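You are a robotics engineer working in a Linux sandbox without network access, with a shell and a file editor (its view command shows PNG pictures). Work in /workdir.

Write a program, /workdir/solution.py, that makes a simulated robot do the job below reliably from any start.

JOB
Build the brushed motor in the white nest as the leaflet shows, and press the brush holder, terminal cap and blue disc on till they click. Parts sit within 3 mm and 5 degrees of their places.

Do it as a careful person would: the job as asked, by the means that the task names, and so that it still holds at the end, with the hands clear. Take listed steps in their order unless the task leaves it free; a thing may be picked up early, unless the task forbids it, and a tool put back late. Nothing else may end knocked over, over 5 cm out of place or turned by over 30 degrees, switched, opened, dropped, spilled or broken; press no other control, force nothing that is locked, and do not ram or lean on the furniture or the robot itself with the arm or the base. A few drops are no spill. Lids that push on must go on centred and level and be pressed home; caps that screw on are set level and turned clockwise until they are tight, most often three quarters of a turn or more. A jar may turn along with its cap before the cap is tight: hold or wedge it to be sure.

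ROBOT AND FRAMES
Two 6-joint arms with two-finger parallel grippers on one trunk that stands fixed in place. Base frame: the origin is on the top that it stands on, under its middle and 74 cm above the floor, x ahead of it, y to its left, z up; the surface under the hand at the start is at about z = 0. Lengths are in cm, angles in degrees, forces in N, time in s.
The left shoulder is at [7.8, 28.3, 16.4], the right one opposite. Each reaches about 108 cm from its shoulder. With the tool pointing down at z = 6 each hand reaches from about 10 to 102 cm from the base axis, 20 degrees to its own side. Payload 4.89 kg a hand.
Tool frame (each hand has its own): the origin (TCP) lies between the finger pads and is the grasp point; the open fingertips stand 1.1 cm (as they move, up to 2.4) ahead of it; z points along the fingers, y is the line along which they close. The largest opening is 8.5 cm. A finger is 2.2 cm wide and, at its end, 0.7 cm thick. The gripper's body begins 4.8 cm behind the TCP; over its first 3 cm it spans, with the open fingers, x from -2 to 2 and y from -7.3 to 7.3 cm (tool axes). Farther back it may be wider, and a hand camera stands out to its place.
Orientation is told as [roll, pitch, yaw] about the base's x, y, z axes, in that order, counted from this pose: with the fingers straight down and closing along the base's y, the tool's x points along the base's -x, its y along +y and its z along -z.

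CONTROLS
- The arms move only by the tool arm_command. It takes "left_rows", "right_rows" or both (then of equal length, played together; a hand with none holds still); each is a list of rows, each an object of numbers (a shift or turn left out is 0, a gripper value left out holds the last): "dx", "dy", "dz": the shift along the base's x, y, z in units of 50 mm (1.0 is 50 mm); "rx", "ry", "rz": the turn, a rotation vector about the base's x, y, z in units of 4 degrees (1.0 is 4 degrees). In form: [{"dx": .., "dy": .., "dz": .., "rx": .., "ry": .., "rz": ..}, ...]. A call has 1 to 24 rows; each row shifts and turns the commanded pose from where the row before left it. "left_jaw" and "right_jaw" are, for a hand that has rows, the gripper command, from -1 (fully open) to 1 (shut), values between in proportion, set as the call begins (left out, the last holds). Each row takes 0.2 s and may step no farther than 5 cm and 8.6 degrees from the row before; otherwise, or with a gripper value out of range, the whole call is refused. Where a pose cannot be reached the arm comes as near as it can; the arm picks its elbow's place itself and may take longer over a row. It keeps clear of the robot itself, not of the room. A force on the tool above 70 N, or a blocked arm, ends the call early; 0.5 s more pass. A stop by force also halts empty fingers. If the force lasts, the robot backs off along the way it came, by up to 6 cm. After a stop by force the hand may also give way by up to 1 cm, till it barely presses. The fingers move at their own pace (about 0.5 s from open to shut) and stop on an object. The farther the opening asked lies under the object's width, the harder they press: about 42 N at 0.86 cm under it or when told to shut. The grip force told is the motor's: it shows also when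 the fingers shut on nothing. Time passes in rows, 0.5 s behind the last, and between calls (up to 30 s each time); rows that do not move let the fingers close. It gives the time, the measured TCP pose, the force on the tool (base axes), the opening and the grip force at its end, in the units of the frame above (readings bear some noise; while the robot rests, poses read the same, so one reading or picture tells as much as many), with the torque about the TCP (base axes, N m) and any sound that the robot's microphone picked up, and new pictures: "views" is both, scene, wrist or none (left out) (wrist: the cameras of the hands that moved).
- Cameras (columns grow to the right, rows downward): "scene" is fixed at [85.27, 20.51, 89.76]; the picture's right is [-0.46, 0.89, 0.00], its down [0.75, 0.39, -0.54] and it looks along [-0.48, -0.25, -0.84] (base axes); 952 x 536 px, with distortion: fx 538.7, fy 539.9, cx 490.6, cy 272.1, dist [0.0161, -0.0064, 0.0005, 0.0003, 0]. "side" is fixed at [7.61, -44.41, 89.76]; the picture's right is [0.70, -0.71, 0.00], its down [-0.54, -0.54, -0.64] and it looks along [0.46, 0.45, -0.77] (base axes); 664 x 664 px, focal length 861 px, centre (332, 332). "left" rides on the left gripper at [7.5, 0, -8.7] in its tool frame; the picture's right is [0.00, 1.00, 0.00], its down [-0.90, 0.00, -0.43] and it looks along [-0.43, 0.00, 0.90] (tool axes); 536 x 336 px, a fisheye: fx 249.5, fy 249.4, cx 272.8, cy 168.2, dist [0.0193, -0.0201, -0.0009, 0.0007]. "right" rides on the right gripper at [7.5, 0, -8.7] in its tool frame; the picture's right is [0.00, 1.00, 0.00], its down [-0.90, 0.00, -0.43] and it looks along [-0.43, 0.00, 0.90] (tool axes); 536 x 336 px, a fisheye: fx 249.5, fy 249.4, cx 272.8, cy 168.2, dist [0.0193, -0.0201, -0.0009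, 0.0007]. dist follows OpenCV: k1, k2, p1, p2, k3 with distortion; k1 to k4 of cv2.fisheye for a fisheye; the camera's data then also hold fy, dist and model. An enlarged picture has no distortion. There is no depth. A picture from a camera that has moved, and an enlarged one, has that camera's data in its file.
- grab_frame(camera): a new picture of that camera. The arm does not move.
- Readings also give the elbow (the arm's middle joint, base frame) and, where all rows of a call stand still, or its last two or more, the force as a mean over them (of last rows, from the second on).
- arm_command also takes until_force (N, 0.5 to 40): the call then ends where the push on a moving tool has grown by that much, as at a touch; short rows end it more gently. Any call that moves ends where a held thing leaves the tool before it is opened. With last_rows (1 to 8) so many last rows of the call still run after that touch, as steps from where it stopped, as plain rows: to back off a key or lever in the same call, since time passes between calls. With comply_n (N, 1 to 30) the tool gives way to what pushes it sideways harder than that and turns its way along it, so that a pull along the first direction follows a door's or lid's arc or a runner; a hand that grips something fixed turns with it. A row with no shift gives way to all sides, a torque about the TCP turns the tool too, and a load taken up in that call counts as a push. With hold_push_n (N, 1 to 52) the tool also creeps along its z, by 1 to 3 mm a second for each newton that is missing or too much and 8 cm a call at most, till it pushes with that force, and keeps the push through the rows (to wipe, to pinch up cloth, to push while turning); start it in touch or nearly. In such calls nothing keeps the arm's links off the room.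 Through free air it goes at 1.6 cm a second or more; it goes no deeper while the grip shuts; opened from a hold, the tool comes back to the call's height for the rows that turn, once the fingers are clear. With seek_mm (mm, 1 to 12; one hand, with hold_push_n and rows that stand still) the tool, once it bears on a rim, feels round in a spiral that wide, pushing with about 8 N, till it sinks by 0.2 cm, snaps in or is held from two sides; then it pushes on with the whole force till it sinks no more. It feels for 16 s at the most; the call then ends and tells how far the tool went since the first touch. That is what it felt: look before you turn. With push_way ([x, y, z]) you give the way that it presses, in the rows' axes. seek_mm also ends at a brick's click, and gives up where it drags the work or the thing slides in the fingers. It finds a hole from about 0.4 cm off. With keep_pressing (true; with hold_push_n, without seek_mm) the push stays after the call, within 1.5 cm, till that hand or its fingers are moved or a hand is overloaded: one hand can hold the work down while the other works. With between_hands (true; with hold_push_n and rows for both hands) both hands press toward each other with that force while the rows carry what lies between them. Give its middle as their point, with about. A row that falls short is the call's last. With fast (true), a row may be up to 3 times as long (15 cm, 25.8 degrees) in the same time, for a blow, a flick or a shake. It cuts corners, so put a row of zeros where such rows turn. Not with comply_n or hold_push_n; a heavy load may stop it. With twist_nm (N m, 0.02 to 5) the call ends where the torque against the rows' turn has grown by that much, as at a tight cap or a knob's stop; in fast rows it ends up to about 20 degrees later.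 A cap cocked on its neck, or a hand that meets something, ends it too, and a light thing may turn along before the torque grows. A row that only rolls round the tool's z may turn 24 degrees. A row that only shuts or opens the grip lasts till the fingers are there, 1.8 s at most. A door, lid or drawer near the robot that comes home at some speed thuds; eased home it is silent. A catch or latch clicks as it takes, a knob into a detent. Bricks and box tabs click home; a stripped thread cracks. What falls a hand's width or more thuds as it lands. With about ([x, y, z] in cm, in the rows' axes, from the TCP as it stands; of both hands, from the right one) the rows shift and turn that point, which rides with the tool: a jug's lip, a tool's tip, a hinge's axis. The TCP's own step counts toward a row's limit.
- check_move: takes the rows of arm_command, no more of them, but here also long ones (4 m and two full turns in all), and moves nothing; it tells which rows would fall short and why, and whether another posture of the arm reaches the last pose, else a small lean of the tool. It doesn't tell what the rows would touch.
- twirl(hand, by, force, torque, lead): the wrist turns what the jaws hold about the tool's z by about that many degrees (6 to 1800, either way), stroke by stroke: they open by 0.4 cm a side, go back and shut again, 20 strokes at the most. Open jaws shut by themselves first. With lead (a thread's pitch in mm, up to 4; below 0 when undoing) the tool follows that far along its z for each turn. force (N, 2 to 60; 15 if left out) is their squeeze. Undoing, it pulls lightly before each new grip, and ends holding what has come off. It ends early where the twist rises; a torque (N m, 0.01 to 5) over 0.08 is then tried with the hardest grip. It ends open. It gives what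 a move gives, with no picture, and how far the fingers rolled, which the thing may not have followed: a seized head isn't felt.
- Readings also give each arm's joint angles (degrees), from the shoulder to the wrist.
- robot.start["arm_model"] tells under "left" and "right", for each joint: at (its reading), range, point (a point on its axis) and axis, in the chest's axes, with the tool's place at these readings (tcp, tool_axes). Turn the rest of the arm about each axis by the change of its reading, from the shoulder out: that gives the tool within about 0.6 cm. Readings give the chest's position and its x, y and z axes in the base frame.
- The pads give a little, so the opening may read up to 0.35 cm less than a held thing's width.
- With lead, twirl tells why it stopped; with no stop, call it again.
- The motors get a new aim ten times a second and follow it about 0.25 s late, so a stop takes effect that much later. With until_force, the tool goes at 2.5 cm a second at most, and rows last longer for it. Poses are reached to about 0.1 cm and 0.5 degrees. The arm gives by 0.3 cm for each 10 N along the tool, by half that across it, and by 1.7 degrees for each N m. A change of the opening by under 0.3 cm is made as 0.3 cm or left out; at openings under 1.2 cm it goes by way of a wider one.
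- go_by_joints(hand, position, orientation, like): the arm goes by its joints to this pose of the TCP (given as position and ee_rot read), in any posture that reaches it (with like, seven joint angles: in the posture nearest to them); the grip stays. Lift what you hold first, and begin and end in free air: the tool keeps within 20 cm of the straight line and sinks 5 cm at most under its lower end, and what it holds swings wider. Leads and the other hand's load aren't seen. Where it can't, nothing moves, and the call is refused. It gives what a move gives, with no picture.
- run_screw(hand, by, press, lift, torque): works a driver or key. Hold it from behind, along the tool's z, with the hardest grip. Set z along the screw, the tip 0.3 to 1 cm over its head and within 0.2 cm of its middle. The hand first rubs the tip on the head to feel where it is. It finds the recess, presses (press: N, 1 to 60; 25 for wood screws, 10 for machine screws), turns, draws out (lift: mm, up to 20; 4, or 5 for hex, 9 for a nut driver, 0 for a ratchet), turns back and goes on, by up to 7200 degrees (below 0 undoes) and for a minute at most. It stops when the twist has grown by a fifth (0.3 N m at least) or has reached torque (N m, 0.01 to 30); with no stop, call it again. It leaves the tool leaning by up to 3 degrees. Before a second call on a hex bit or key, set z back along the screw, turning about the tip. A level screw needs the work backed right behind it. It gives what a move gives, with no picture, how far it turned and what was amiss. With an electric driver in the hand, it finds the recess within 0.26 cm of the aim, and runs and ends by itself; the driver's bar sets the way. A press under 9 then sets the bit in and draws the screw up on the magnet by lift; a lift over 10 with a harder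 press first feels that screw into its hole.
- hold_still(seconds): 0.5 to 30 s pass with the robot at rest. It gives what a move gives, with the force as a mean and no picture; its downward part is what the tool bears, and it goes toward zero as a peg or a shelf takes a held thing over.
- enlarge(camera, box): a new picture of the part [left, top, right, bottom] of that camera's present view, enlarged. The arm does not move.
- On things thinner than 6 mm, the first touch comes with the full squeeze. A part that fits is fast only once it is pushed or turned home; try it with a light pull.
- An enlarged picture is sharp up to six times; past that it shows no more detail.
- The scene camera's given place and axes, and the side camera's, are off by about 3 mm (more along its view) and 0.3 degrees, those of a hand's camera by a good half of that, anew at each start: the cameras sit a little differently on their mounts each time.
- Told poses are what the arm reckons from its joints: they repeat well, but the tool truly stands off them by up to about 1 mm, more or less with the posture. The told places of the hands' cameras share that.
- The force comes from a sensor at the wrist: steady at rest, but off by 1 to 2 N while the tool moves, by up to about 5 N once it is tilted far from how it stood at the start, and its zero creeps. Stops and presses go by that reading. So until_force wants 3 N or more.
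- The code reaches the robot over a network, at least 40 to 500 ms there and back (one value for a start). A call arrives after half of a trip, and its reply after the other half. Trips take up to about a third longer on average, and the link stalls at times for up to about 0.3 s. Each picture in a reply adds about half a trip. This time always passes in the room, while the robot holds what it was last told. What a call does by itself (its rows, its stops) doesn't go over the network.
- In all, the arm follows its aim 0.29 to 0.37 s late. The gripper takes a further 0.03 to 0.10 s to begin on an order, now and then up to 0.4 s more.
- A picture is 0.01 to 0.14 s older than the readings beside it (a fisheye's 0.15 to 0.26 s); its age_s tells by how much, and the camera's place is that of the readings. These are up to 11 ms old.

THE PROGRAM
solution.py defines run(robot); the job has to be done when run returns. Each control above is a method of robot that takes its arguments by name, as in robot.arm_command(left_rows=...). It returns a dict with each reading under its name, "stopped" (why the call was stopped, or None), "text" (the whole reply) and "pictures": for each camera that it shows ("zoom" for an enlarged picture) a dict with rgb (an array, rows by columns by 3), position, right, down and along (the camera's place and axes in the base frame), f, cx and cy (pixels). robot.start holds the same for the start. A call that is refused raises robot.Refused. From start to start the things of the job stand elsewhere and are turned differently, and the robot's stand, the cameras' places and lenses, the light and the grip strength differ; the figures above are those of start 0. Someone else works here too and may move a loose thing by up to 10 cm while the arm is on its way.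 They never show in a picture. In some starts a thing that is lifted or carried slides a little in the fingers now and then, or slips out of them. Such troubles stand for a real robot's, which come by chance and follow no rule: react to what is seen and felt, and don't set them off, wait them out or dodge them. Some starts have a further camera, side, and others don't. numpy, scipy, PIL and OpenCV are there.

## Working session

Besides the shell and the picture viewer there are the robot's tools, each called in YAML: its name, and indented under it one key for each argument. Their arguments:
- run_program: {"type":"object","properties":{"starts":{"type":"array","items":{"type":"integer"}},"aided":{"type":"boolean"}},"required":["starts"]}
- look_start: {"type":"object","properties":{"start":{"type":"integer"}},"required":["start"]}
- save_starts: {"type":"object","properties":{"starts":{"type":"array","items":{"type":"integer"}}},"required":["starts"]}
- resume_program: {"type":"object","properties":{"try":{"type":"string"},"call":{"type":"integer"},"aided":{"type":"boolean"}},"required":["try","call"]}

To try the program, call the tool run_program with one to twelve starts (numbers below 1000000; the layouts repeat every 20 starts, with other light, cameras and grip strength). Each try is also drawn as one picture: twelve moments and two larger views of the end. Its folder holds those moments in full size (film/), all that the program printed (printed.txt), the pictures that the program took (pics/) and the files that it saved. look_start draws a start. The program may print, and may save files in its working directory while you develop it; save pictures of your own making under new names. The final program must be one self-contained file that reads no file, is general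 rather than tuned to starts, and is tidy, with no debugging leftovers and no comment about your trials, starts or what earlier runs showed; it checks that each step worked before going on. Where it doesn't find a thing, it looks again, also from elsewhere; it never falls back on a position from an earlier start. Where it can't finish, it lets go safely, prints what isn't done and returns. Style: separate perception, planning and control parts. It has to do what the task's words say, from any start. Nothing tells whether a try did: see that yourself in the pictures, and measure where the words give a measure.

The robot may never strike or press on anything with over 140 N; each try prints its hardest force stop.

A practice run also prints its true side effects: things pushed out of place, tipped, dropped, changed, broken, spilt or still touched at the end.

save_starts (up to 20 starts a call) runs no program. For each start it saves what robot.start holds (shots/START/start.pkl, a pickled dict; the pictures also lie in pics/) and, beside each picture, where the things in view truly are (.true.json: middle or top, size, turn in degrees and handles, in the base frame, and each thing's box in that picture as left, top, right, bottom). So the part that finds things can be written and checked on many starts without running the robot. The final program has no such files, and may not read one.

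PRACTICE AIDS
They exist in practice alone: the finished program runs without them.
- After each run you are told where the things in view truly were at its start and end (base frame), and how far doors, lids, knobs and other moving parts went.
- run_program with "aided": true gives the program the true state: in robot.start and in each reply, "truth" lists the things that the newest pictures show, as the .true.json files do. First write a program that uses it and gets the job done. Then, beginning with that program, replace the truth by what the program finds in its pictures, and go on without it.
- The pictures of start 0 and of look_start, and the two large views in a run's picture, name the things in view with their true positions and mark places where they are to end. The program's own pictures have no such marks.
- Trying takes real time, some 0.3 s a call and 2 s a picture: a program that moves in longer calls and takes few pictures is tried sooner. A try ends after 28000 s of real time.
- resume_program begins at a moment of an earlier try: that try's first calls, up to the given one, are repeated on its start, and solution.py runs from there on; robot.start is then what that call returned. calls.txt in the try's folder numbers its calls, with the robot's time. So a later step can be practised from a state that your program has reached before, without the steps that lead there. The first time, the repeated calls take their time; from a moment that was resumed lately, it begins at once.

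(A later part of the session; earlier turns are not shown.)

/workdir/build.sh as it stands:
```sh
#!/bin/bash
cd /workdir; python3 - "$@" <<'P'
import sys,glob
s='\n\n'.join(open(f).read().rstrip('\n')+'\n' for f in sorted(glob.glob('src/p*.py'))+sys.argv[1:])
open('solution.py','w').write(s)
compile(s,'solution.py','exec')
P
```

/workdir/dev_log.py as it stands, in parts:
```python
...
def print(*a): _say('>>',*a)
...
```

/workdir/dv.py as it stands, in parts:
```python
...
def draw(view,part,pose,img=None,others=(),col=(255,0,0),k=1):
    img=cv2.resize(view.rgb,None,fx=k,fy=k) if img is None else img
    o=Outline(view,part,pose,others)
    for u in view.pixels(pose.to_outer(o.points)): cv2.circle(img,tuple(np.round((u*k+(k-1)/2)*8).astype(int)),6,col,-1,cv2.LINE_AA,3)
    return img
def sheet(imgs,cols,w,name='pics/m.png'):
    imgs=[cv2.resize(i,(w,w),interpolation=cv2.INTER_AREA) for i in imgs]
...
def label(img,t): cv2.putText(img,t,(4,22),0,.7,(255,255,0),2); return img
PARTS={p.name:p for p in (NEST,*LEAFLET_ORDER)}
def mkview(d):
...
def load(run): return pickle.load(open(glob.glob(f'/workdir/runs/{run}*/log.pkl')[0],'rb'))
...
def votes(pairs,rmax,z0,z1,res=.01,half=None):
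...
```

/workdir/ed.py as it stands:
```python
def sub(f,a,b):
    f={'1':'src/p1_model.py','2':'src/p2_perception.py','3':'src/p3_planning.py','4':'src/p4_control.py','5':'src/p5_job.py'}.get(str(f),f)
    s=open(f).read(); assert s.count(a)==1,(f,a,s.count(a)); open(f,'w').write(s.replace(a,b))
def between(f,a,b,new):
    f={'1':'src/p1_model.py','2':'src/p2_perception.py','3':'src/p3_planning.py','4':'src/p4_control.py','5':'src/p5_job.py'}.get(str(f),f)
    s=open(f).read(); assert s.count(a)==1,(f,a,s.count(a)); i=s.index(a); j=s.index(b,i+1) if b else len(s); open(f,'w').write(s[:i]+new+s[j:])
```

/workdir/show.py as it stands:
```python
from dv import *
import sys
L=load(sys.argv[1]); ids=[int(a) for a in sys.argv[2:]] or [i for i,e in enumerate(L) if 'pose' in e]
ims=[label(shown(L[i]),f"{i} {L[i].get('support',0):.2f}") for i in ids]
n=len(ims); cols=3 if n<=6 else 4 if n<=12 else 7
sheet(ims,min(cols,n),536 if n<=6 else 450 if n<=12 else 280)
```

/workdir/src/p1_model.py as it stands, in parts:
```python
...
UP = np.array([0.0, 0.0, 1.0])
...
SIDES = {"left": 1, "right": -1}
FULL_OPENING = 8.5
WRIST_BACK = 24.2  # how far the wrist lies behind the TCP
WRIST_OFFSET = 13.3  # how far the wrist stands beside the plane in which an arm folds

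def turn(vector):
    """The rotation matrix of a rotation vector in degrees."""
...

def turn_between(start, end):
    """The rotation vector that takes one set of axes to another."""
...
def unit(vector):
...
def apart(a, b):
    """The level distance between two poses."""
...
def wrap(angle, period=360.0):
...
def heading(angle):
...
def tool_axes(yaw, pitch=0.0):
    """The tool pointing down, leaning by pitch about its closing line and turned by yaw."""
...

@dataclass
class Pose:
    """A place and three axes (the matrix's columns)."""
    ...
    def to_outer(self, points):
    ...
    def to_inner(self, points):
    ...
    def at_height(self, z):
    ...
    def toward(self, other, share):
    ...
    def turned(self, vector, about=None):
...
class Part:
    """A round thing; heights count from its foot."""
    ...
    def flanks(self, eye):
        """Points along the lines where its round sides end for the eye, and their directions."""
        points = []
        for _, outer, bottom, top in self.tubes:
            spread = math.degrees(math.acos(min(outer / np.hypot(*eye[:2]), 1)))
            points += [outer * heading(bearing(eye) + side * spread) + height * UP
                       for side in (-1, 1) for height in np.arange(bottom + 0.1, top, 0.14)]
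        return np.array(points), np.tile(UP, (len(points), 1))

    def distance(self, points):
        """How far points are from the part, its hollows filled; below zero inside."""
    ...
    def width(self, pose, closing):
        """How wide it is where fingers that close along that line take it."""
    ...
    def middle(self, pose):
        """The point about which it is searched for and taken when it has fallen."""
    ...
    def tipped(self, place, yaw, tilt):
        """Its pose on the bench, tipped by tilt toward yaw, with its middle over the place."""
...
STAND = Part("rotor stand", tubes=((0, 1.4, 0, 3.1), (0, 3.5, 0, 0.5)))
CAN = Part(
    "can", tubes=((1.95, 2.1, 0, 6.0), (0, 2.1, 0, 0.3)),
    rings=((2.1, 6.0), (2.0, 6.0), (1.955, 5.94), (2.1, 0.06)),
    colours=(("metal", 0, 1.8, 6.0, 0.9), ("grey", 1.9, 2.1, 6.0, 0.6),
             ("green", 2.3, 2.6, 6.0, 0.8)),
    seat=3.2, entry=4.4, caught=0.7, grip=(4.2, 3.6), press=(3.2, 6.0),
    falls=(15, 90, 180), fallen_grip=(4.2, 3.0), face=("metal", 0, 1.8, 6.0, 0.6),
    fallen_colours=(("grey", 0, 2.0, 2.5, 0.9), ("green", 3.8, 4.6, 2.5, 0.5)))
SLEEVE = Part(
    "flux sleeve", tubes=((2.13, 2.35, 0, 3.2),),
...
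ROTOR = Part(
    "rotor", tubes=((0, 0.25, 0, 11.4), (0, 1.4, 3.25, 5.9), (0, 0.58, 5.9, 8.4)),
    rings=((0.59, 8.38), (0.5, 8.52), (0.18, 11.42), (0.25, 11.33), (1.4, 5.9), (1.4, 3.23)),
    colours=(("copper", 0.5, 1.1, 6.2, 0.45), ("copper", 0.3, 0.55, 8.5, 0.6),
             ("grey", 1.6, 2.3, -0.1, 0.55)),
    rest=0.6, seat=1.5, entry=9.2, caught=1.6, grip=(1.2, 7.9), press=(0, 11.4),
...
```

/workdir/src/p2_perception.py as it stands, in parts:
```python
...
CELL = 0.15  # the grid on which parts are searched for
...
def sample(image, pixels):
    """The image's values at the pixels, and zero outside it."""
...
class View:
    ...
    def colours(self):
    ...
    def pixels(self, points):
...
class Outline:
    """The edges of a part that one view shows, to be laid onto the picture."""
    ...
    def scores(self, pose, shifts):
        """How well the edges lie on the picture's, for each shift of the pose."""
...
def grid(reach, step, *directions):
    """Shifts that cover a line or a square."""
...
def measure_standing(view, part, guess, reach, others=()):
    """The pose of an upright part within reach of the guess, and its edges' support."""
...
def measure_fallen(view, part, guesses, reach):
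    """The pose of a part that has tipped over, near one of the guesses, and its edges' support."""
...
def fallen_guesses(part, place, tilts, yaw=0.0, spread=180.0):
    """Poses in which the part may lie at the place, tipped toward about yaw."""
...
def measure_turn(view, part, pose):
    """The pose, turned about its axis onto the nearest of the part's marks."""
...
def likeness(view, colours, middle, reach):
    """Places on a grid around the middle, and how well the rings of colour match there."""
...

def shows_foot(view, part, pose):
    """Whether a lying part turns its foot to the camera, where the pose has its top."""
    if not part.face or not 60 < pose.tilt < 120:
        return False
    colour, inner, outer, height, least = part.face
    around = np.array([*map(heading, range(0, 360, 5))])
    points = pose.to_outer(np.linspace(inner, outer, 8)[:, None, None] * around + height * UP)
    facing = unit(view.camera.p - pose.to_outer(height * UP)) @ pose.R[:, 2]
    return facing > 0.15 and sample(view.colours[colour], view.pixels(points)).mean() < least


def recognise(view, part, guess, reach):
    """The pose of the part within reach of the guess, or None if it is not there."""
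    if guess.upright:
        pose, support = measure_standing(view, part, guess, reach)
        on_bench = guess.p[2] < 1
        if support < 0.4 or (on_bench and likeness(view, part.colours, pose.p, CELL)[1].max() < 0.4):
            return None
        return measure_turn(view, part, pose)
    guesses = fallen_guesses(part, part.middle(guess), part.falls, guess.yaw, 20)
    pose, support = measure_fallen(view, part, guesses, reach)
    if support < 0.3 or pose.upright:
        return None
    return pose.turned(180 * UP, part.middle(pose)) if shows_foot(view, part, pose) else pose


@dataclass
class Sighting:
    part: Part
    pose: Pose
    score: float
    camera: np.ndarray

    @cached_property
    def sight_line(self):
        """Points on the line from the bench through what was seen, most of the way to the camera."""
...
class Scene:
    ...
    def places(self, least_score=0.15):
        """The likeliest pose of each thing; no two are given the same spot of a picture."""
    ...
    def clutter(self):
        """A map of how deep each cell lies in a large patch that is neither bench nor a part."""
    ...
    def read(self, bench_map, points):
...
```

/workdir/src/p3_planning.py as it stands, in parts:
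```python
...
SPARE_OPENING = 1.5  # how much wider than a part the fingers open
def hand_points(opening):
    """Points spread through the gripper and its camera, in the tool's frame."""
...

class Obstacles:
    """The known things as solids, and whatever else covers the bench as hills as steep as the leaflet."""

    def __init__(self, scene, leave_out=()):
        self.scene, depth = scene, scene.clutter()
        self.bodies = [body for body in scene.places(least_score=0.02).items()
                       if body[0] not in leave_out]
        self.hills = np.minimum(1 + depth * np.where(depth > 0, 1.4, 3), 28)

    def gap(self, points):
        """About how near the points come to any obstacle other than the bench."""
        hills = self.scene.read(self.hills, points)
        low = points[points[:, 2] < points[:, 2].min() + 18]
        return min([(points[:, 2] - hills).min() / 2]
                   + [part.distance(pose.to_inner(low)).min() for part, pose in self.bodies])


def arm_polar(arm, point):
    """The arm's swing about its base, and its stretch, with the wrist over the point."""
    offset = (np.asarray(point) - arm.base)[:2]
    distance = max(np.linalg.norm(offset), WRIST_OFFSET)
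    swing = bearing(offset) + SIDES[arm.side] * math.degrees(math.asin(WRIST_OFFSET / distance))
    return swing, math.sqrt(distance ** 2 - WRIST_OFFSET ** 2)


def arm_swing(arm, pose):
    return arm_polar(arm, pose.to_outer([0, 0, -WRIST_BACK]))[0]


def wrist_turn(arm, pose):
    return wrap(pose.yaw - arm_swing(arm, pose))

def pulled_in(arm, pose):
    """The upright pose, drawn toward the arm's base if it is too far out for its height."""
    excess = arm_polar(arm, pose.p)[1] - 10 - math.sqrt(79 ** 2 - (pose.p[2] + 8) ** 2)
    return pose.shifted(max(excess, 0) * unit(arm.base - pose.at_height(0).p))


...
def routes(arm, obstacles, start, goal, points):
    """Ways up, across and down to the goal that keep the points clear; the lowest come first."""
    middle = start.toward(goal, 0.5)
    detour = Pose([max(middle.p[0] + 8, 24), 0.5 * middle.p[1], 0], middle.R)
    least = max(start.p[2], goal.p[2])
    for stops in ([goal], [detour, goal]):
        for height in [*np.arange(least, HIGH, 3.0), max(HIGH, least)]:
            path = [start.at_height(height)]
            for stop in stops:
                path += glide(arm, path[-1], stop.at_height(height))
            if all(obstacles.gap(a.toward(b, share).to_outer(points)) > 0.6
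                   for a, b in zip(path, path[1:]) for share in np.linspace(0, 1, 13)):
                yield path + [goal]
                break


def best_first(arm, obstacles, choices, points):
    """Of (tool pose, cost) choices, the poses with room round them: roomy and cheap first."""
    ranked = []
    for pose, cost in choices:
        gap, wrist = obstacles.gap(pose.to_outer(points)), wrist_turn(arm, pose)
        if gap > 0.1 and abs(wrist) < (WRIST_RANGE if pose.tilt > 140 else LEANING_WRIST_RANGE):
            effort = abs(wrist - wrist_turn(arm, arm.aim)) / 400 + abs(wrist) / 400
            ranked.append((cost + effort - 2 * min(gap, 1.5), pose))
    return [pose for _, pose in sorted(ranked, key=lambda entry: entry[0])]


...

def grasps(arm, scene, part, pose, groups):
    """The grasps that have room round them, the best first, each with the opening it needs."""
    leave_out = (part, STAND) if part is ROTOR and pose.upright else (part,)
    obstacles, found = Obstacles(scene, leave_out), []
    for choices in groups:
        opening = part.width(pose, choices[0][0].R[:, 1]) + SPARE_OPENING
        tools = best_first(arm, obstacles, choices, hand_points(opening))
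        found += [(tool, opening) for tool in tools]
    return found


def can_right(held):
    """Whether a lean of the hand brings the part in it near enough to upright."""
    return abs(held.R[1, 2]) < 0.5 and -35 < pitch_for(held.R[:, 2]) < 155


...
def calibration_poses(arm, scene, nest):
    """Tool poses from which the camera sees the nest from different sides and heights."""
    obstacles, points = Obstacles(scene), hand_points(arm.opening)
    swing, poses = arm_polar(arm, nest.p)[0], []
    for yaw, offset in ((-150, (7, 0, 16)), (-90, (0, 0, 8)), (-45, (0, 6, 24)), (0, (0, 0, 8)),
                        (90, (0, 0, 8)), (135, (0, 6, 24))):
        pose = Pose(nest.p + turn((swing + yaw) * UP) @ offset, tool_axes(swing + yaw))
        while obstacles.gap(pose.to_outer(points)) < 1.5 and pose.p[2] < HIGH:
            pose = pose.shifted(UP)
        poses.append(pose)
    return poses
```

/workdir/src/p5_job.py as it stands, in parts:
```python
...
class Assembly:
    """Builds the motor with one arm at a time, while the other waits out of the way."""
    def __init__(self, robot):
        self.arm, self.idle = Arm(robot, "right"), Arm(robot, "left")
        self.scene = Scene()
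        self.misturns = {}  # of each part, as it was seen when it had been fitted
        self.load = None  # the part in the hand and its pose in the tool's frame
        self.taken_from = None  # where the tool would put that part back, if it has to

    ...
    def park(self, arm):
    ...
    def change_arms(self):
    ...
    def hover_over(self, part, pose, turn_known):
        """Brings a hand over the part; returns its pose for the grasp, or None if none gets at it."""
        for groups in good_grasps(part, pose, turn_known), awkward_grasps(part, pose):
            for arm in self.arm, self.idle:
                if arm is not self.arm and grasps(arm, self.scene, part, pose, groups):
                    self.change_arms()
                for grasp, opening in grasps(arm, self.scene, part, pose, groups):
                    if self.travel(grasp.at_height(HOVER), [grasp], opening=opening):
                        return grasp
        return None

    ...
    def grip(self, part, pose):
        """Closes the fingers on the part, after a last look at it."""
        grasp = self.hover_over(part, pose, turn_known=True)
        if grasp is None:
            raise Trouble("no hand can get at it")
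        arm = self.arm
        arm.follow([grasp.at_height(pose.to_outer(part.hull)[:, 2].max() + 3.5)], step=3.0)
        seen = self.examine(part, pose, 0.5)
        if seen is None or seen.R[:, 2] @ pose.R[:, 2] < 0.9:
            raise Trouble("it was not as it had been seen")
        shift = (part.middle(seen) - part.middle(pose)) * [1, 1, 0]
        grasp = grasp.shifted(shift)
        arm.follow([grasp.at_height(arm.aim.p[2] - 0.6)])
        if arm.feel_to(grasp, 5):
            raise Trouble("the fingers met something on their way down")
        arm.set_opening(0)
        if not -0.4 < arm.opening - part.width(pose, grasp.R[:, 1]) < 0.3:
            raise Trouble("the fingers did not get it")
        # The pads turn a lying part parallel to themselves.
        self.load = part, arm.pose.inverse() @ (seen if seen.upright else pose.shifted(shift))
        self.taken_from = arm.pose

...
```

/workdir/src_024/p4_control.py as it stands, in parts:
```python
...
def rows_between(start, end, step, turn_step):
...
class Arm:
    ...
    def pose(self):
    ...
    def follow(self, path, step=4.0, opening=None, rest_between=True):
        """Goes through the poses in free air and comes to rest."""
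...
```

```bash
cd /workdir && cat > t16.py <<'E'
from dv import *
import os
HOLE=Part("hole",tubes=((0,0.1,0,0.1),),rings=((0.3,6.0),))
def ratio(view,part,pose):
    o=Outline(view,HOLE,Pose(pose.p,pose.R)); o.points,o.directions=HOLE.edges
    sh=grid(0.4,0.04,pose.R[:,0],pose.R[:,1]); s=o.scores(pose,sh); return s.max()
up=[]
for d in sorted(glob.glob('runs/0[12]*')):
    if not os.path.exists(d+'/log.pkl'): continue
    L=pickle.load(open(d+'/log.pkl','rb')); o=[]
    for i,e in enumerate(L):
        if e.get('part')=='can' and e['kind'] in('fallen','measure_standing') and e.get('support',0)>.2:
            v=mkview(e['view']); p=Pose(*e['pose'])
            for q in ([p] if p.upright else [p,p.turned(180*p.R[:,1],CAN.middle(p))]):
                f=unit(v.camera.p-q.to_outer(6*UP))@q.R[:,2]
                if f>.1:
                    r=ratio(v,CAN,q)
                    if p.upright and not d.endswith('026_start3'): up.append((round(r,2),d[5:],i))
                    else: o.append(f"{i}{'' if q is p else '*'}:{r:.2f}"+('' if p.upright else f'(f{f:.1f})'))
    if o: print(d[5:],*o[:20])
print(len(up),sorted(up)[::-1][:6])
E
python3 t16.py
cat > t17.py <<'E'
from dv import *
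class A: side='right'; base=np.array([6.,-42,0])
def arm_links(arm, tool):
    wrist = tool.to_outer([0, 0, -WRIST_BACK])
    across = heading(arm_swing(arm, tool) + 90)
    bend = wrist + 10 * unit(np.cross(across, tool.R[:, 2]))
    end = bend + SIDES[arm.side] * WRIST_OFFSET * across
    span = arm.base + 16.4 * UP - end
    length = np.linalg.norm(span)
    rise = math.degrees(math.acos(min((length ** 2 + 39.2 ** 2 - 42.5 ** 2) / (2 * 39.2 * length), 1)))
    elbow = end + turn(rise * across) @ span * 39.2 / length
    return np.array([wrist,bend,end,elbow])
print(arm_links(A,Pose([54.82,-11.97,38.72+16.4-24.2],tool_axes(0))))
L=arm_links(A,Pose([15.02,24.88,3.05],tool_axes(21,75))); print(L)
leaf=Pose([48,5.6,0],turn([0,0,5]))
for s in np.linspace(0,.6,7):
    q=leaf.to_inner(L[2]+s*(L[3]-L[2])); print(q,'over the slope by',round((q[2]-1.37*(q[0]+9.65))/1.7,1))
E
python3 t17.py
```

```text
[[ 54.82  -11.97   55.12 ]
 [ 45.319 -15.09   55.12 ]
 [ 49.469 -27.726  55.12 ]
 [ 12.353 -39.914  58.371]]
[[36.843 33.257  9.313]
 [35.165 30.541 18.79 ]
 [46.482 23.553 18.79 ]
 [26.939 -8.093 31.17 ]]
[ 0.052 18.017 18.79 ] over the slope by 3.2
[-2.171 15.034 20.028] over the slope by 5.8
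[-4.393 12.052 21.266] over the slope by 8.3
[-6.616  9.07  22.504] over the slope by 10.8
[-8.839  6.088 23.742] over the slope by 13.3
[-11.061   3.106  24.98 ] over the slope by 15.8
[-13.284   0.123  26.218] over the slope by 18.4Traceback (most recent call last):
  File "/workdir/t16.py", line 17, in <module>
    r=ratio(v,CAN,q)
  File "/workdir/t16.py", line 5, in ratio
    o=Outline(view,HOLE,Pose(pose.p,pose.R)); o.points,o.directions=HOLE.edges
  File "<string>", line 412, in __init__
    return _nx.concatenate(arrs, 0, dtype=dtype, casting=casting)
           ~~~~~~~~~~~~~~~^^^^^^^^^^^^^^^^^^^^^^^^^^^^^^^^^^^^^^^
ValueError: all the input array dimensions except for the concatenation axis must match exactly, but along dimension 1, the array at index 0 has size 3 and the array at index 1 has size 0
```

```bash
cd /workdir && sed -i 's/tubes=((0,0.1,0,0.1),)/tubes=((0,0.1,0,1.),)/' t16.py && python3 t16.py
```

```text
019_start5 28:0.41(f0.2) 29:0.44(f0.3)
021_start5 22*:0.63(f0.3) 23:0.13(f0.7)
021_start9 38:0.18(f0.4) 39:0.14(f0.7)
026_start3 5:0.27 6:0.22 26:0.87 29:0.87 30:0.86 32:0.87 33:0.85 35:0.87 36:0.85 38:0.87 39:0.84 41:0.87 42:0.82 44:0.84 45:0.79 47:0.83 48:0.81
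026_start6 21*:0.18(f0.2) 22*:0.30(f0.3) 24*:0.15(f0.2) 25*:0.22(f0.3) 27*:0.17(f0.2) 28*:0.26(f0.3) 39:0.24(f0.3) 40:0.22(f0.5)
026_start9 32:0.24(f0.4) 33*:0.14(f0.7) 35*:0.75(f0.4) 36*:0.13(f0.7) 38*:0.72(f0.4) 39*:0.13(f0.7) 41*:0.72(f0.4) 42*:0.17(f0.7) 44*:0.76(f0.4) 45*:0.14(f0.7) 47*:0.77(f0.4) 48*:0.13(f0.7) 50*:0.72(f0.4) 51*:0.16(f0.7) 53*:0.78(f0.4) 54*:0.12(f0.7) 56*:0.69(f0.4) 57*:0.15(f0.7)
158 [(np.float64(0.33), '018_start9', 5), (np.float64(0.32), '024_start124', 5), (np.float64(0.31), '017_start10', 5), (np.float64(0.3), '024_start117', 6), (np.float64(0.3), '023_start9', 5), (np.float64(0.3), '021_start9', 13)]
```

```bash
cd /workdir && cp -r src src_026 && python3 - <<'E'
from dv import *
L=load('026_start3')
pairs=[(mkview(L[i]['view']),Pose(*L[i]['pose'])) for i in (26,29,30,32,33,35,36)]
print(votes(pairs,2.3,5.6,6.2)[0])
E
cat > e9.py <<'E'
from ed import *
# --- can: foot
sub(1,'''    rings=((2.1, 6.0), (2.0, 6.0), (1.955, 5.94), (2.1, 0.06)),
''','''    rings=((2.1, 6.0), (2.0, 6.0), (1.955, 5.94), (2.1, 0.1), (1.98, 0), (0.3, 0)),
''')
sub(1,''', fallen_grip=(4.2, 3.0), face=("metal", 0, 1.8, 6.0, 0.6),''',''', fallen_grip=(4.2, 3.0),''')
sub(1,'''SLEEVE = Part(''','''SHAFT_HOLE = Part("hole in the can's foot", tubes=((0.3, 2.1, -0.1, 0),), rings=((0.3, 0),))
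SLEEVE = Part(''')
sub(1,"return np.array(points), np.tile(UP","return np.reshape(points, (-1, 3)), np.tile(UP")
between(2,'def shows_foot','@dataclass\nclass Sighting','''def shows_foot(view, part, pose):
    """Whether the part turns its foot to the camera, where the pose has its top."""
    top = pose @ Pose(part.height * UP)
    if unit(view.camera.p - top.p) @ top.R[:, 2] < 0.15:
        return False
    if part is CAN:
        return Outline(view, SHAFT_HOLE, top).scores(top, grid(0.4, 0.04, *top.R.T[:2])).max() > 0.55
    if not part.face or not 60 < pose.tilt < 120:
        return False
    colour, inner, outer, height, least = part.face
    around = np.array([*map(heading, range(0, 360, 5))])
    points = pose.to_outer(np.linspace(inner, outer, 8)[:, None, None] * around + height * UP)
    return sample(view.colours[colour], view.pixels(points)).mean() < least


def recognise(view, part, guess, reach):
    """The pose of the part within reach of the guess, or None if it is not there."""
    if guess.upright:
        pose, support = measure_standing(view, part, guess, reach)
        on_bench = guess.p[2] < 1
        if support < 0.3 or (on_bench and likeness(view, part.colours, pose.p, CELL)[1].max() < 0.4):
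            return None
    else:
        guesses = fallen_guesses(part, part.middle(guess), part.falls, guess.yaw, 20)
        pose, support = measure_fallen(view, part, guesses, reach)
        if support < 0.2 or pose.upright:
            return None
    if shows_foot(view, part, pose):
        return part.tipped(part.middle(pose), pose.yaw + 180, 180 - pose.tilt)
    if support < (0.4 if pose.upright else 0.3):
        return None
    return measure_turn(view, part, pose) if pose.upright else pose


''')
E
python3 e9.py && python3 - <<'E'
from dv import *
import dv
for run,ids in (('026_start3',(5,6,20,21,26,29,30,33,36)),('026_start9',(20,21,32,33,35,36,38,41,45)),('026_start6',(21,22,24,25,27,28,39,40))):
    L=load(run)
    for i in ids:
        e=L[i]; v=mkview(e['view']); g=Pose(*e['guess']); r=recognise(v,CAN,g,1.0)
        o=f'{run} {i} t{g.tilt:.0f} y{wrap(g.yaw):.0f} -> '+(f'{CAN.middle(r)} t{r.tilt:.0f} y{wrap(r.yaw):.0f}' if r else 'None')
        if r and not r.upright:
            p,s=measure_fallen(v,CAN,fallen_guesses(CAN,CAN.middle(r),CAN.falls,r.yaw,20),0.5); o+=f' again {CAN.middle(p)} t{p.tilt:.0f} y{wrap(p.yaw):.0f} sup {s:.2f}'
        print(o)
E
python3 show.py 026_start6 21 22 25 27 28 40
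```

```text
[(0.28, 6.04, 0.96), (0.23, 5.87, 0.87), (1.97, 6.04, 0.85), (2.09, 5.87, 0.84), (2.29, 5.85, 0.07), (2.29, 5.92, 0.07), (2.29, 6.2, 0.07), (2.29, 6.0, 0.06)]
026_start3 5 t0 y90 -> [25.927 20.534  3.   ] t0 y90
026_start3 6 t0 y90 -> [25.948 20.512  3.   ] t0 y90
026_start3 20 t90 y53 -> [26.858  9.717  2.113] t90 y53 again [26.85   9.702  2.107] t91 y53 sup 0.71
026_start3 21 t90 y53 -> [26.972  9.627  2.085] t90 y53 again [26.973  9.626  2.081] t90 y53 sup 0.66
026_start3 26 t0 y90 -> [30.871 14.888  3.   ] t180 y-90 again [30.869 14.865  2.995] t180 y-90 sup 0.82
026_start3 29 t0 y90 -> [30.109  8.947  3.   ] t180 y-90 again [30.11   8.919  2.986] t180 y-90 sup 0.84
026_start3 30 t0 y90 -> [30.116  8.954  3.   ] t180 y-90 again [30.123  8.927  3.006] t180 y-90 sup 0.79
026_start3 33 t0 y90 -> None
026_start3 36 t0 y90 -> None
026_start9 20 t90 y-126 -> [28.501  9.843  2.127] t90 y-126 again [28.453  9.847  2.037] t90 y-128 sup 0.46
026_start9 21 t90 y-126 -> [28.484  9.723  1.933] t90 y-127 again [28.354  9.792  2.011] t89 y-129 sup 0.45
026_start9 32 t91 y96 -> [29.559 15.18   2.062] t90 y96 again [29.559 15.18   2.064] t90 y96 sup 0.68
026_start9 33 t90 y96 -> [29.536 15.145  2.072] t90 y96 again [29.509 15.094  2.044] t90 y95 sup 0.53
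026_start9 35 t90 y-84 -> [29.851 15.182  2.105] t90 y93 again [29.594 15.218  2.125] t90 y96 sup 0.85
026_start9 36 t90 y93 -> [29.558 15.179  2.093] t90 y96 again [29.441 15.107  2.067] t90 y93 sup 0.48
026_start9 38 t90 y-84 -> [29.844 15.186  2.101] t90 y93 again [29.575 15.227  2.114] t90 y96 sup 0.84
026_start9 41 t90 y-84 -> [29.594 15.219  2.182] t88 y96 again [29.6   15.223  2.131] t90 y96 sup 0.84
026_start9 45 t91 y96 -> [29.691 15.105  2.035] t89 y98 again [29.574 15.158  2.081] t90 y96 sup 0.74
026_start6 21 t90 y-113 -> [14.615 13.064  1.992] t89 y-116 again [14.69  12.972  1.902] t88 y-112 sup 0.39
026_start6 22 t90 y-114 -> None
026_start6 24 t90 y-114 -> [14.62  13.088  2.01 ] t89 y-116 again [14.725 13.033  1.95 ] t89 y-112 sup 0.41
026_start6 25 t90 y-115 -> None
026_start6 27 t90 y-115 -> [14.7   13.028  1.989] t89 y-115 again [14.92  12.979  2.058] t89 y-110 sup 0.28
026_start6 28 t90 y-113 -> None
026_start6 39 t92 y78 -> [14.914  9.005  2.07 ] t90 y78 again [14.914  9.004  2.07 ] t90 y78 sup 0.74
026_start6 40 t90 y78 -> [15.223  8.949  2.054] t90 y83 again [14.909  9.019  2.105] t90 y78 sup 0.69
```

View /workdir/pics/m.png

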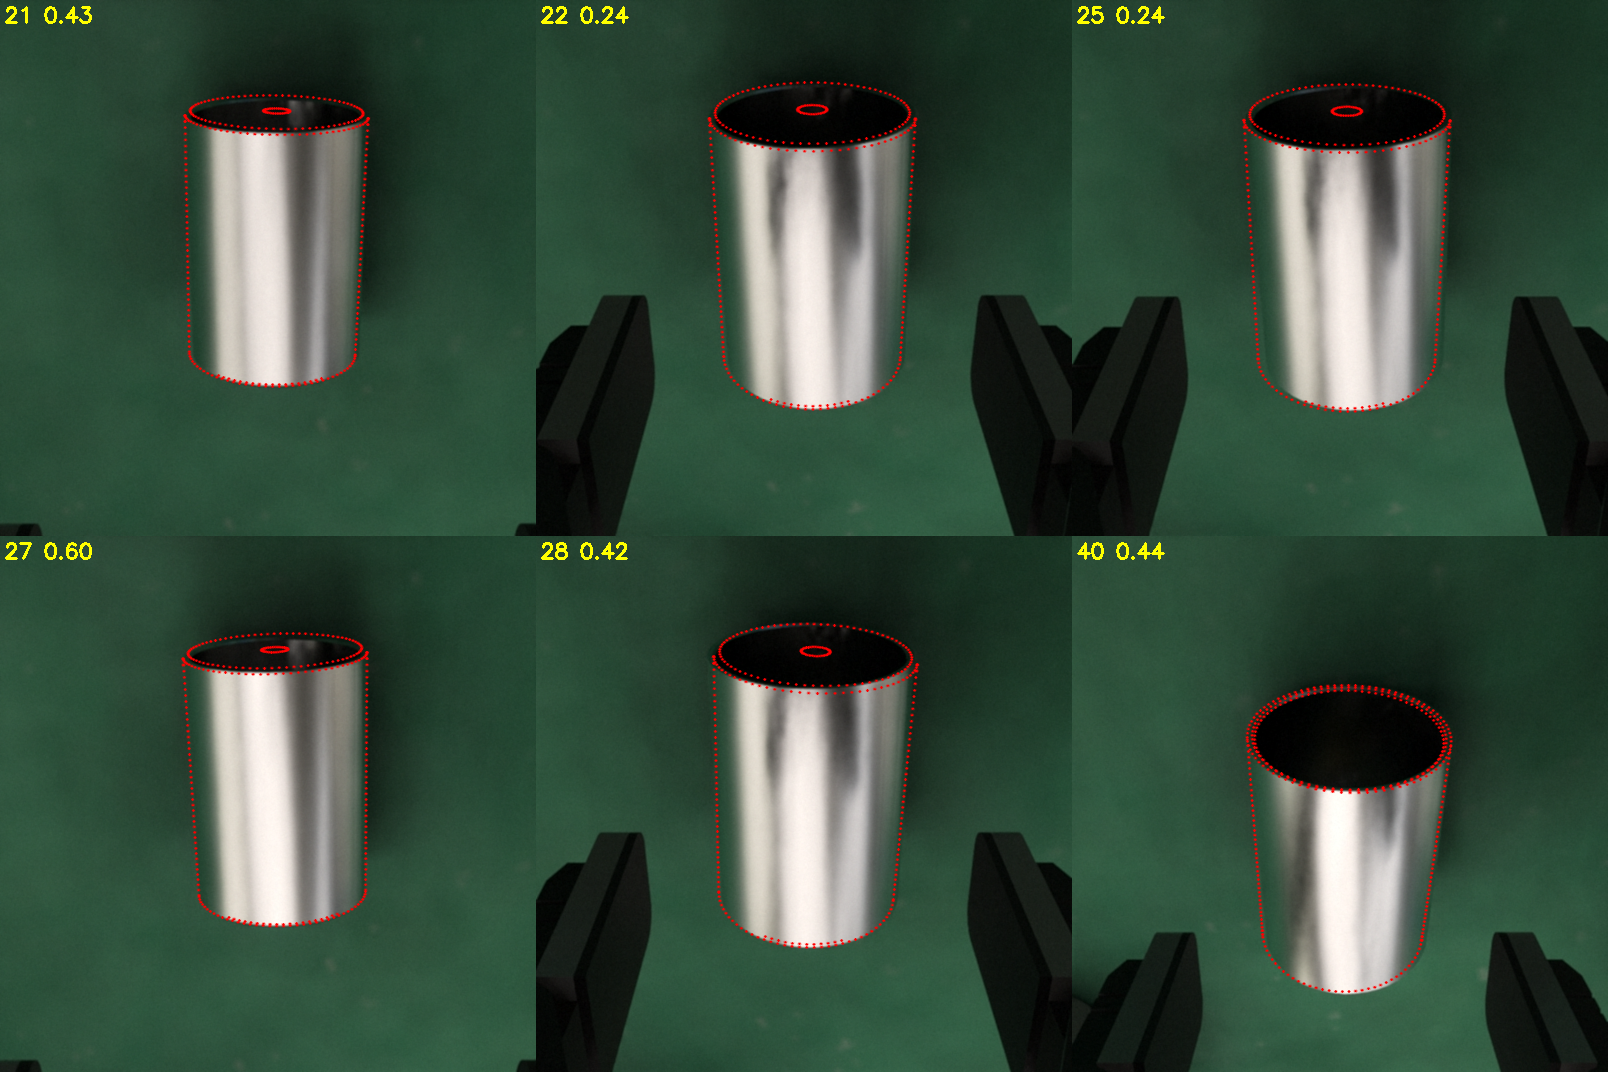

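```bash
cd /workdir && grep -h " fallen .*sup" runs/02*/log.txt | awk '{n=($0~/None/)?"None":"ok"; print $NF, n, $3}' | sort -n | head -40 | tr '\n' ';'; cat t15.py
```

```text
0.01 None flux;0.01 None magnet;0.06 None magnet;0.07 None can;0.07 None terminal;0.15 None rotor;0.24 None can;0.24 None can;0.24 None magnet;0.24 None magnet;0.26 None rotor;0.27 None rotor;0.27 None rotor;0.28 None rotor;0.28 None rotor;0.28 None rotor;0.30 None magnet;0.30 ok can;0.32 ok magnet;0.33 ok can;0.34 ok can;0.34 ok can;0.36 ok magnet;0.38 ok rotor;0.40 ok rotor;0.40 ok rotor;0.42 ok can;0.42 ok can;0.42 ok rotor;0.42 ok rotor;0.42 ok rotor;0.42 ok rotor;0.42 ok rotor;0.43 ok can;0.43 ok rotor;0.43 ok rotor;0.43 ok rotor;0.43 ok rotor;0.44 ok can;0.44 ok can;from dv import *
import time
class A:
    def __init__(s,side,nest): s.side=side; s.base=np.array([6,42*SIDES[side],0.]); s.nest=nest; s.aim=Pose(nest.p+18*UP,tool_axes(arm_polar(s,nest.p)[0])); s.opening=4.2
def layout(n):
    T={}
    for f in glob.glob(f'shots/{n}/pics/*.true.json'):
        for t in json.load(open(f))['things']: T[t['name']]=t
    sc=Scene(); sc.bare[:]=True
    l=T['leaflet']; lp=Pose([*l['centre'][:2],0],turn(l['yaw']*UP)); q=lp.to_inner(sc.cells); sc.bare[(abs(q[...,0])<21)&(abs(q[...,1])<9.65)]=False
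    for part in LEAFLET_ORDER:
        try: sc.confirm(part,Pose([*true_xy(T,part),part.rest],turn([0,0,90])))
        except IndexError: pass
    sc.fixtures[NEST]=Pose([*true_xy(T,NEST),0],turn([0,0,90])); return sc
if __name__=='__main__':
  for n in range(20):
    try: sc=layout(n)
    except Exception as e: print(n,'skip',e); continue
    out=[]
    for part in LEAFLET_ORDER:
        pose=sc.places().get(part)
        if pose and np.hypot(*pose.p[:2])<24:
            r=[]
            for side in SIDES:
                a=A(side,sc.fixtures[NEST]); G=grasps(a,sc,part,pose,good_grasps(part,pose,False)); ob=Obstacles(sc)
                r.append(f"{len(G)}/{sum(len(list(routes(a,ob,a.aim,g.at_height(HOVER),hand_points(o))))>0 for g,o in G[:3])}")
            out.append(f"{part.name[:4]}{pose.p[:2].round().astype(int)} {' '.join(r)}")
        sc.forget(part); sc.built.append(part)
    print(n,*out)
```

```bash
cd /workdir && grep -H " fallen .*None sup 0.[23]" runs/02*/log.txt | cut -c6-110; python3 - <<'E'
from dv import *
import re,subprocess
ims=[]
for l in subprocess.getoutput('grep -H " fallen .*None sup 0.[23]" runs/02*/log.txt').splitlines():
    run,i=re.match(r'runs/(.*?)/log.txt:#(\d+)',l).groups()
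    if ' can ' in l or len(ims)>=6: continue
    e=load(run)[int(i)]; v=mkview(e['view']); part=PARTS[e['part']]; g=Pose(*e['guess'])
    p,s=measure_fallen(v,part,fallen_guesses(part,part.middle(g),part.falls,g.yaw,20),1.0 )
    ims.append(label(draw(v,part,p),f'{run} {i} {s:.2f}'))
sheet(ims,3,400)
E
```

```text
022_start9/log.txt:#59 fallen rotor [33.1 -18.3 1.4] t90 y-165 -> None sup 0.28
022_start9/log.txt:#82 fallen rotor [33.2 -18.2 1.4] t91 y-165 -> None sup 0.28
023_start3/log.txt:#37 fallen rotor [31.7 -11.5 1.4] t90 y-147 -> None sup 0.27
023_start3/log.txt:#55 fallen rotor [29.4 -13.4 1.4] t91 y-155 -> None sup 0.27
023_start3/log.txt:#127 fallen rotor [29.3 -13.2 1.4] t90 y-149 -> None sup 0.28
023_start9/log.txt:#37 fallen rotor [36.0 -19.9 1.4] t90 y-165 -> None sup 0.26
024_start122/log.txt:#63 fallen magnet ring [21.6 38.3 2.1] t14 y-57 -> None sup 0.24
024_start122/log.txt:#66 fallen magnet ring [21.8 38.3 2.3] t16 y-76 -> None sup 0.24
024_start122/log.txt:#68 fallen magnet ring [21.8 38.3 2.3] t16 y-76 -> None sup 0.30
026_start6/log.txt:#22 fallen can [14.7 13.1 2.0] t90 y-114 -> None sup 0.24
026_start6/log.txt:#25 fallen can [14.7 13.1 2.0] t90 y-115 -> None sup 0.24
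```

View /workdir/pics/m.png

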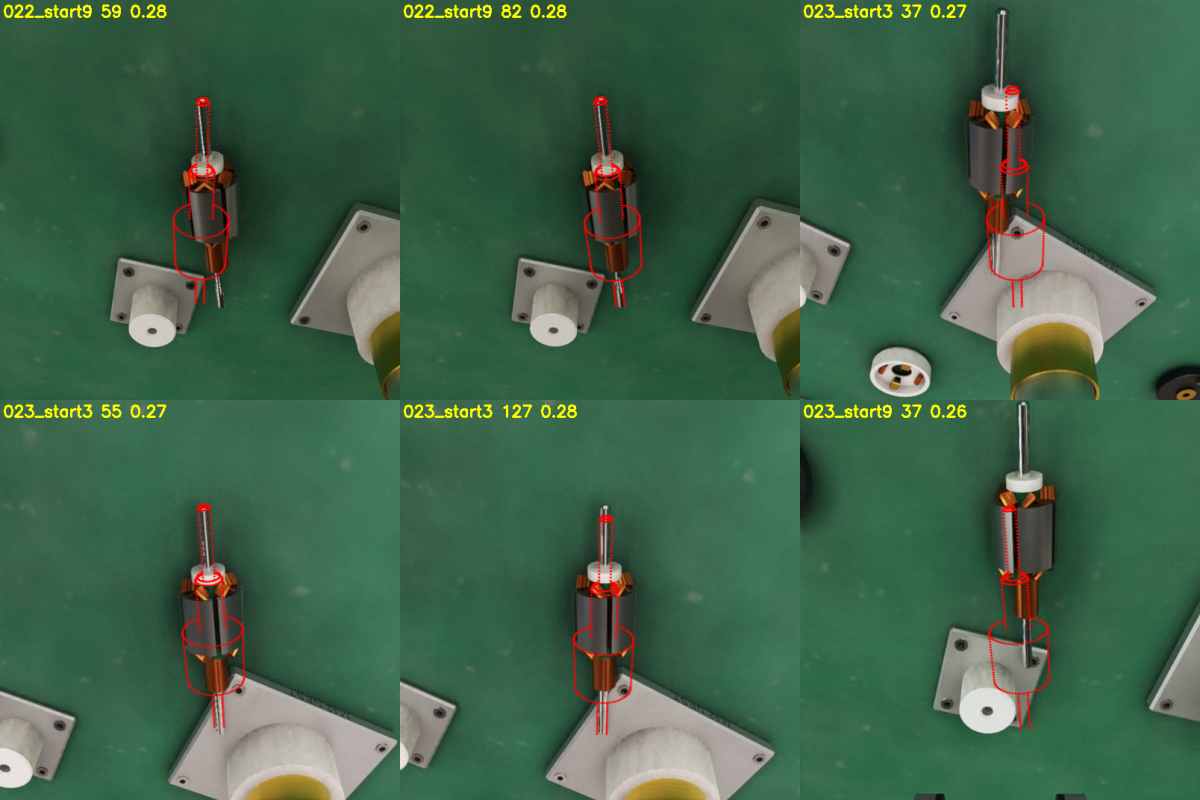

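```bash
cd /workdir && cat > e10.py <<'E'
from ed import *
sub(1,"(2.1, 0.1), (1.98, 0), (0.3, 0)),","(2.1, 0.1), (1.97, 0)),")
between(2,'def recognise','@dataclass\nclass Sighting','''def recognise(view, part, guess, reach):
    """The pose of the part within reach of the guess, or None if it is not there."""
    if guess.upright:
        pose, support = measure_standing(view, part, guess, reach)
        in_colour = guess.p[2] > 1 or likeness(view, part.colours, pose.p, CELL)[1].max() > 0.4
        found = support > 0.4 and in_colour
    else:
        guesses = fallen_guesses(part, part.middle(guess), part.falls, guess.yaw, 20)
        pose, support = measure_fallen(view, part, guesses, reach)
        # The can mirrors the bench, so its flanks are faint.
        found = support > (0.2 if part is CAN else 0.3) and not pose.upright
    if not found:
        return None
    if shows_foot(view, part, pose):
        return part.tipped(part.middle(pose), pose.yaw + 180, 180 - pose.tilt)
    return measure_turn(view, part, pose) if pose.upright else pose


''')
# --- arm links
sub(1,'''WRIST_BACK = 24.2  # how far the wrist lies behind the TCP
''','''SHOULDER_HEIGHT, UPPER_ARM, FOREARM, WRIST_LINK = 16.4, 42.5, 39.2, 10.0
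LINK_RADIUS = 6
WRIST_BACK = 24.2  # how far the wrist lies behind the TCP
''')
between(3,'class Obstacles','def arm_polar','''class Obstacles:
    """The known things as solids, and whatever else covers the bench as hills like the leaflet."""
    SLOPE, TOP = 1.4, 28.0
    AHEAD = 25.0  # what covers the bench beyond this x is taken to rise away from the robot

    def __init__(self, scene, leave_out=()):
        self.scene, depth = scene, scene.clutter()
        self.bodies = [body for body in scene.places(least_score=0.02).items()
                       if body[0] not in leave_out]
        self.hills = np.minimum(1 + depth * np.where(depth > 0, self.SLOPE, 3), self.TOP)
        ahead = (depth > 0) & (scene.cells[..., 0] > self.AHEAD)
        ramps = np.minimum(self.SLOPE * np.cumsum(ahead, axis=0) * ahead, self.TOP)
        self.ramps = ndimage.maximum_filter(ramps, 2 * LINK_RADIUS + 1)

    def gap(self, points):
        """About how near the points come to any obstacle other than the bench."""
        hills = self.scene.read(self.hills, points)
        low = points[points[:, 2] < points[:, 2].min() + 18]
        return min([(points[:, 2] - hills).min() / 2]
                   + [part.distance(pose.to_inner(low)).min() for part, pose in self.bodies])

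    def room(self, arm, tool, points):
        """The same for points that ride with the tool, and for the wrist and forearm behind it."""
        links = arm_links(arm, tool)
        gaps = [(links[:, 2] - self.scene.read(self.ramps, links)).min()]
        gaps += [part.distance(pose.to_inner(links)).min() for part, pose in self.bodies]
        return min(min(gaps) - LINK_RADIUS, self.gap(tool.to_outer(points)))


''')
sub(3,'''def pulled_in(''','''def arm_links(arm, tool):
    """Points along the middle of the wrist's links and of the forearm."""
    across = heading(arm_swing(arm, tool) + 90)
    wrist = tool.to_outer([0, 0, -WRIST_BACK])
    bend = wrist + WRIST_LINK * unit(np.cross(across, tool.R[:, 2]))
    end = bend + SIDES[arm.side] * WRIST_OFFSET * across
    back = arm.base + SHOULDER_HEIGHT * UP - end
    cosine = (back @ back + FOREARM ** 2 - UPPER_ARM ** 2) / (2 * FOREARM * np.linalg.norm(back))
    elbow = end + FOREARM * turn(math.degrees(math.acos(np.clip(cosine, -1, 1))) * across) @ unit(back)
    return np.vstack([np.linspace(wrist, bend, 3), np.linspace(bend, end, 4),
                      np.linspace(end, elbow, 9)])


def pulled_in(''')
sub(3,"obstacles.gap(a.toward(b, share).to_outer(points)) > 0.6","obstacles.room(arm, a.toward(b, share), points) > 0.6")
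sub(3,"obstacles.gap(pose.to_outer(points)), wrist_turn","obstacles.room(arm, pose, points), wrist_turn")
sub(3,"obstacles.gap(pose.to_outer(points)) < 1.5","obstacles.room(arm, pose, points) < 1.5")
# --- failed grasps
between(3,'def grasps(','def can_right','''def grasps(arm, scene, part, pose, groups, failed):
    """The grasps that have room round them, the best first, each with the opening it needs.

    Grasps like one that has failed count as worse.
    """
    def failures(tool):
        return sum(apart(tool, old) < 2 and np.linalg.norm(turn_between(tool.R, old.R)) < 12
                   for old in failed)

    leave_out = (part, STAND) if part is ROTOR and pose.upright else (part,)
    obstacles, found = Obstacles(scene, leave_out), []
    for choices in groups:
        opening = part.width(pose, choices[0][0].R[:, 1]) + SPARE_OPENING
        choices = [(tool, cost + 2 * failures(tool)) for tool, cost in choices]
        tools = best_first(arm, obstacles, choices, hand_points(opening))
        found += [(tool, opening) for tool in tools]
    return found


''')
sub(5,'''        self.load = None  # the''','''        self.failed_grasps = []
        self.load = None  # the''')
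sub(5,'''                if arm is not self.arm and grasps(arm, self.scene, part, pose, groups):
                    self.change_arms()
                for grasp, opening in grasps(arm, self.scene, part, pose, groups):
''','''                task = arm, self.scene, part, pose, groups, self.failed_grasps
                if arm is not self.arm and grasps(*task):
                    self.change_arms()
                for grasp, opening in grasps(*task):
''')
sub(5,'''        arm = self.arm
        arm.follow([grasp.at_height(pose''','''        arm = self.arm
        self.failed_grasps.append(grasp)  # until the fingers have the part
        arm.follow([grasp.at_height(pose''')
sub(5,'''        # The pads turn a lying''','''        self.failed_grasps.pop()
        # The pads turn a lying''')
E
python3 e10.py && sed -i 's/good_grasps(part,pose,False))/good_grasps(part,pose,False),[])/; s/np.hypot(\*pose.p\[:2\])<24/True/' t15.py && python3 t15.py > /tmp/new.txt; mv src src_new; cp -r src_026 src; sed 's/False),\[\])/False))/' t15.py > t15o.py; python3 t15o.py > /tmp/old.txt; rm -r src t15o.py; mv src_new src; diff /tmp/old.txt /tmp/new.txt | cut -c1-220; head -3 /tmp/new.txt
```

```text
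6,7c6,7
< 5 can[25 23] 22/3 22/3 flux[18 20] 22/3 22/3 magn[11  6] 18/3 16/3 brus[34 -9] 22/3 22/3 term[  6 -10] 17/3 18/3 blue[ 14 -16] 22/3 22/3
< 6 can[18 12] 22/3 22/3 flux[19 31] 22/3 22/3 magn[17 21] 22/3 22/3 brus[ 21 -21] 22/3 22/3 term[  1 -14] 22/3 22/3 blue[19 -7] 22/3 22/3
---
> 5 can[25 23] 22/3 22/3 flux[18 20] 22/3 22/3 magn[11  6] 18/3 16/3 brus[34 -9] 22/3 22/3 term[  6 -10] 0/0 18/3 blue[ 14 -16] 22/3 22/3
> 6 can[18 12] 22/3 22/3 flux[19 31] 22/3 22/3 magn[17 21] 22/3 22/3 brus[ 21 -21] 22/3 22/3 term[  1 -14] 0/0 22/3 blue[19 -7] 22/3 22/3
12c12
< 11 can[19 21] 22/3 22/3 flux[28 19] 22/3 22/3 magn[28  9] 22/3 22/3 brus[  3 -27] 22/3 22/3 term[ -1 -13] 17/3 19/3 blue[ 13 -11] 22/3 22/3
---
> 11 can[19 21] 22/3 22/3 flux[28 19] 22/3 22/3 magn[28  9] 22/3 22/3 brus[  3 -27] 22/3 22/3 term[ -1 -13] 0/0 19/3 blue[ 13 -11] 22/3 22/3
16c16
< 15 can[15 24] 22/3 22/3 flux[23 22] 22/3 22/3 magn[ 9 -9] 22/3 22/3 brus[ 20 -20] 22/3 22/3 term[ 25 -28] 22/3 22/3 blue[ 0 12] 19/3 17/3
---
> 15 can[15 24] 22/3 22/3 flux[23 22] 22/3 22/3 magn[ 9 -9] 0/0 22/3 brus[ 20 -20] 22/3 22/3 term[ 25 -28] 22/3 22/3 blue[ 0 12] 19/3 0/0
19c19
< 18 can[19 23] 22/3 22/3 flux[30 31] 22/3 22/3 magn[9 8] 15/3 15/3 brus[ 25 -27] 22/3 22/3 term[35  4] 10/3 10/3 blue[35 14] 19/3 19/3
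---
> 18 can[19 23] 22/3 22/3 flux[30 31] 22/3 22/3 magn[9 8] 15/3 0/0 brus[ 25 -27] 22/3 22/3 term[35  4] 10/3 10/3 blue[35 14] 19/3 19/3
0 can[35  9] 22/3 22/3 flux[32 18] 22/3 22/3 magn[28 10] 22/3 22/3 brus[43  0] 21/3 21/3 term[ 25 -12] 22/3 22/3 blue[ 31 -12] 19/3 19/3
1 can[30 19] 22/3 22/3 flux[ 2 19] 22/3 22/3 magn[19  4] 22/3 22/3 brus[11 -4] 4/3 4/3 term[24 -8] 22/3 22/3 blue[32 12] 19/3 19/3
2 can[20 19] 22/3 22/3 flux[11 15] 22/3 22/3 magn[26 32] 22/3 22/3 brus[28 -2] 22/3 22/3 term[ 23 -19] 22/3 22/3 blue[14 -5] 15/3 16/3
```

```bash
cd /workdir && cat > dev_z.py <<'E'
def run(robot):
    a=Assembly(robot); a.park(a.idle); arm=a.arm
    arm.follow([Pose([30,0,34],tool_axes(60))])
    for p in ([0,12,3],[-3,10,3],[-8,8,3],[-10,12,3],[9,8,3],[6,0,14],[3,0,20],[2,17,3]):
        g=Pose(p,tool_axes(arm_polar(arm,np.array(p))[0])); path=[Pose([20,p[1]+5,22],g.R),g.at_height(22),g]; rows=[]
        for s,e in zip([arm.aim,*path],path): rows+=rows_between(s,e,200,180)
        L=arm_links(arm,g)
        print(p,round(np.hypot(*L[:,:2].T).min(),1),robot.check_move(right_rows=rows)['text'][:260].replace('\n',' '))
E
./build.sh dev_z.py
```

```text
(no output)
```

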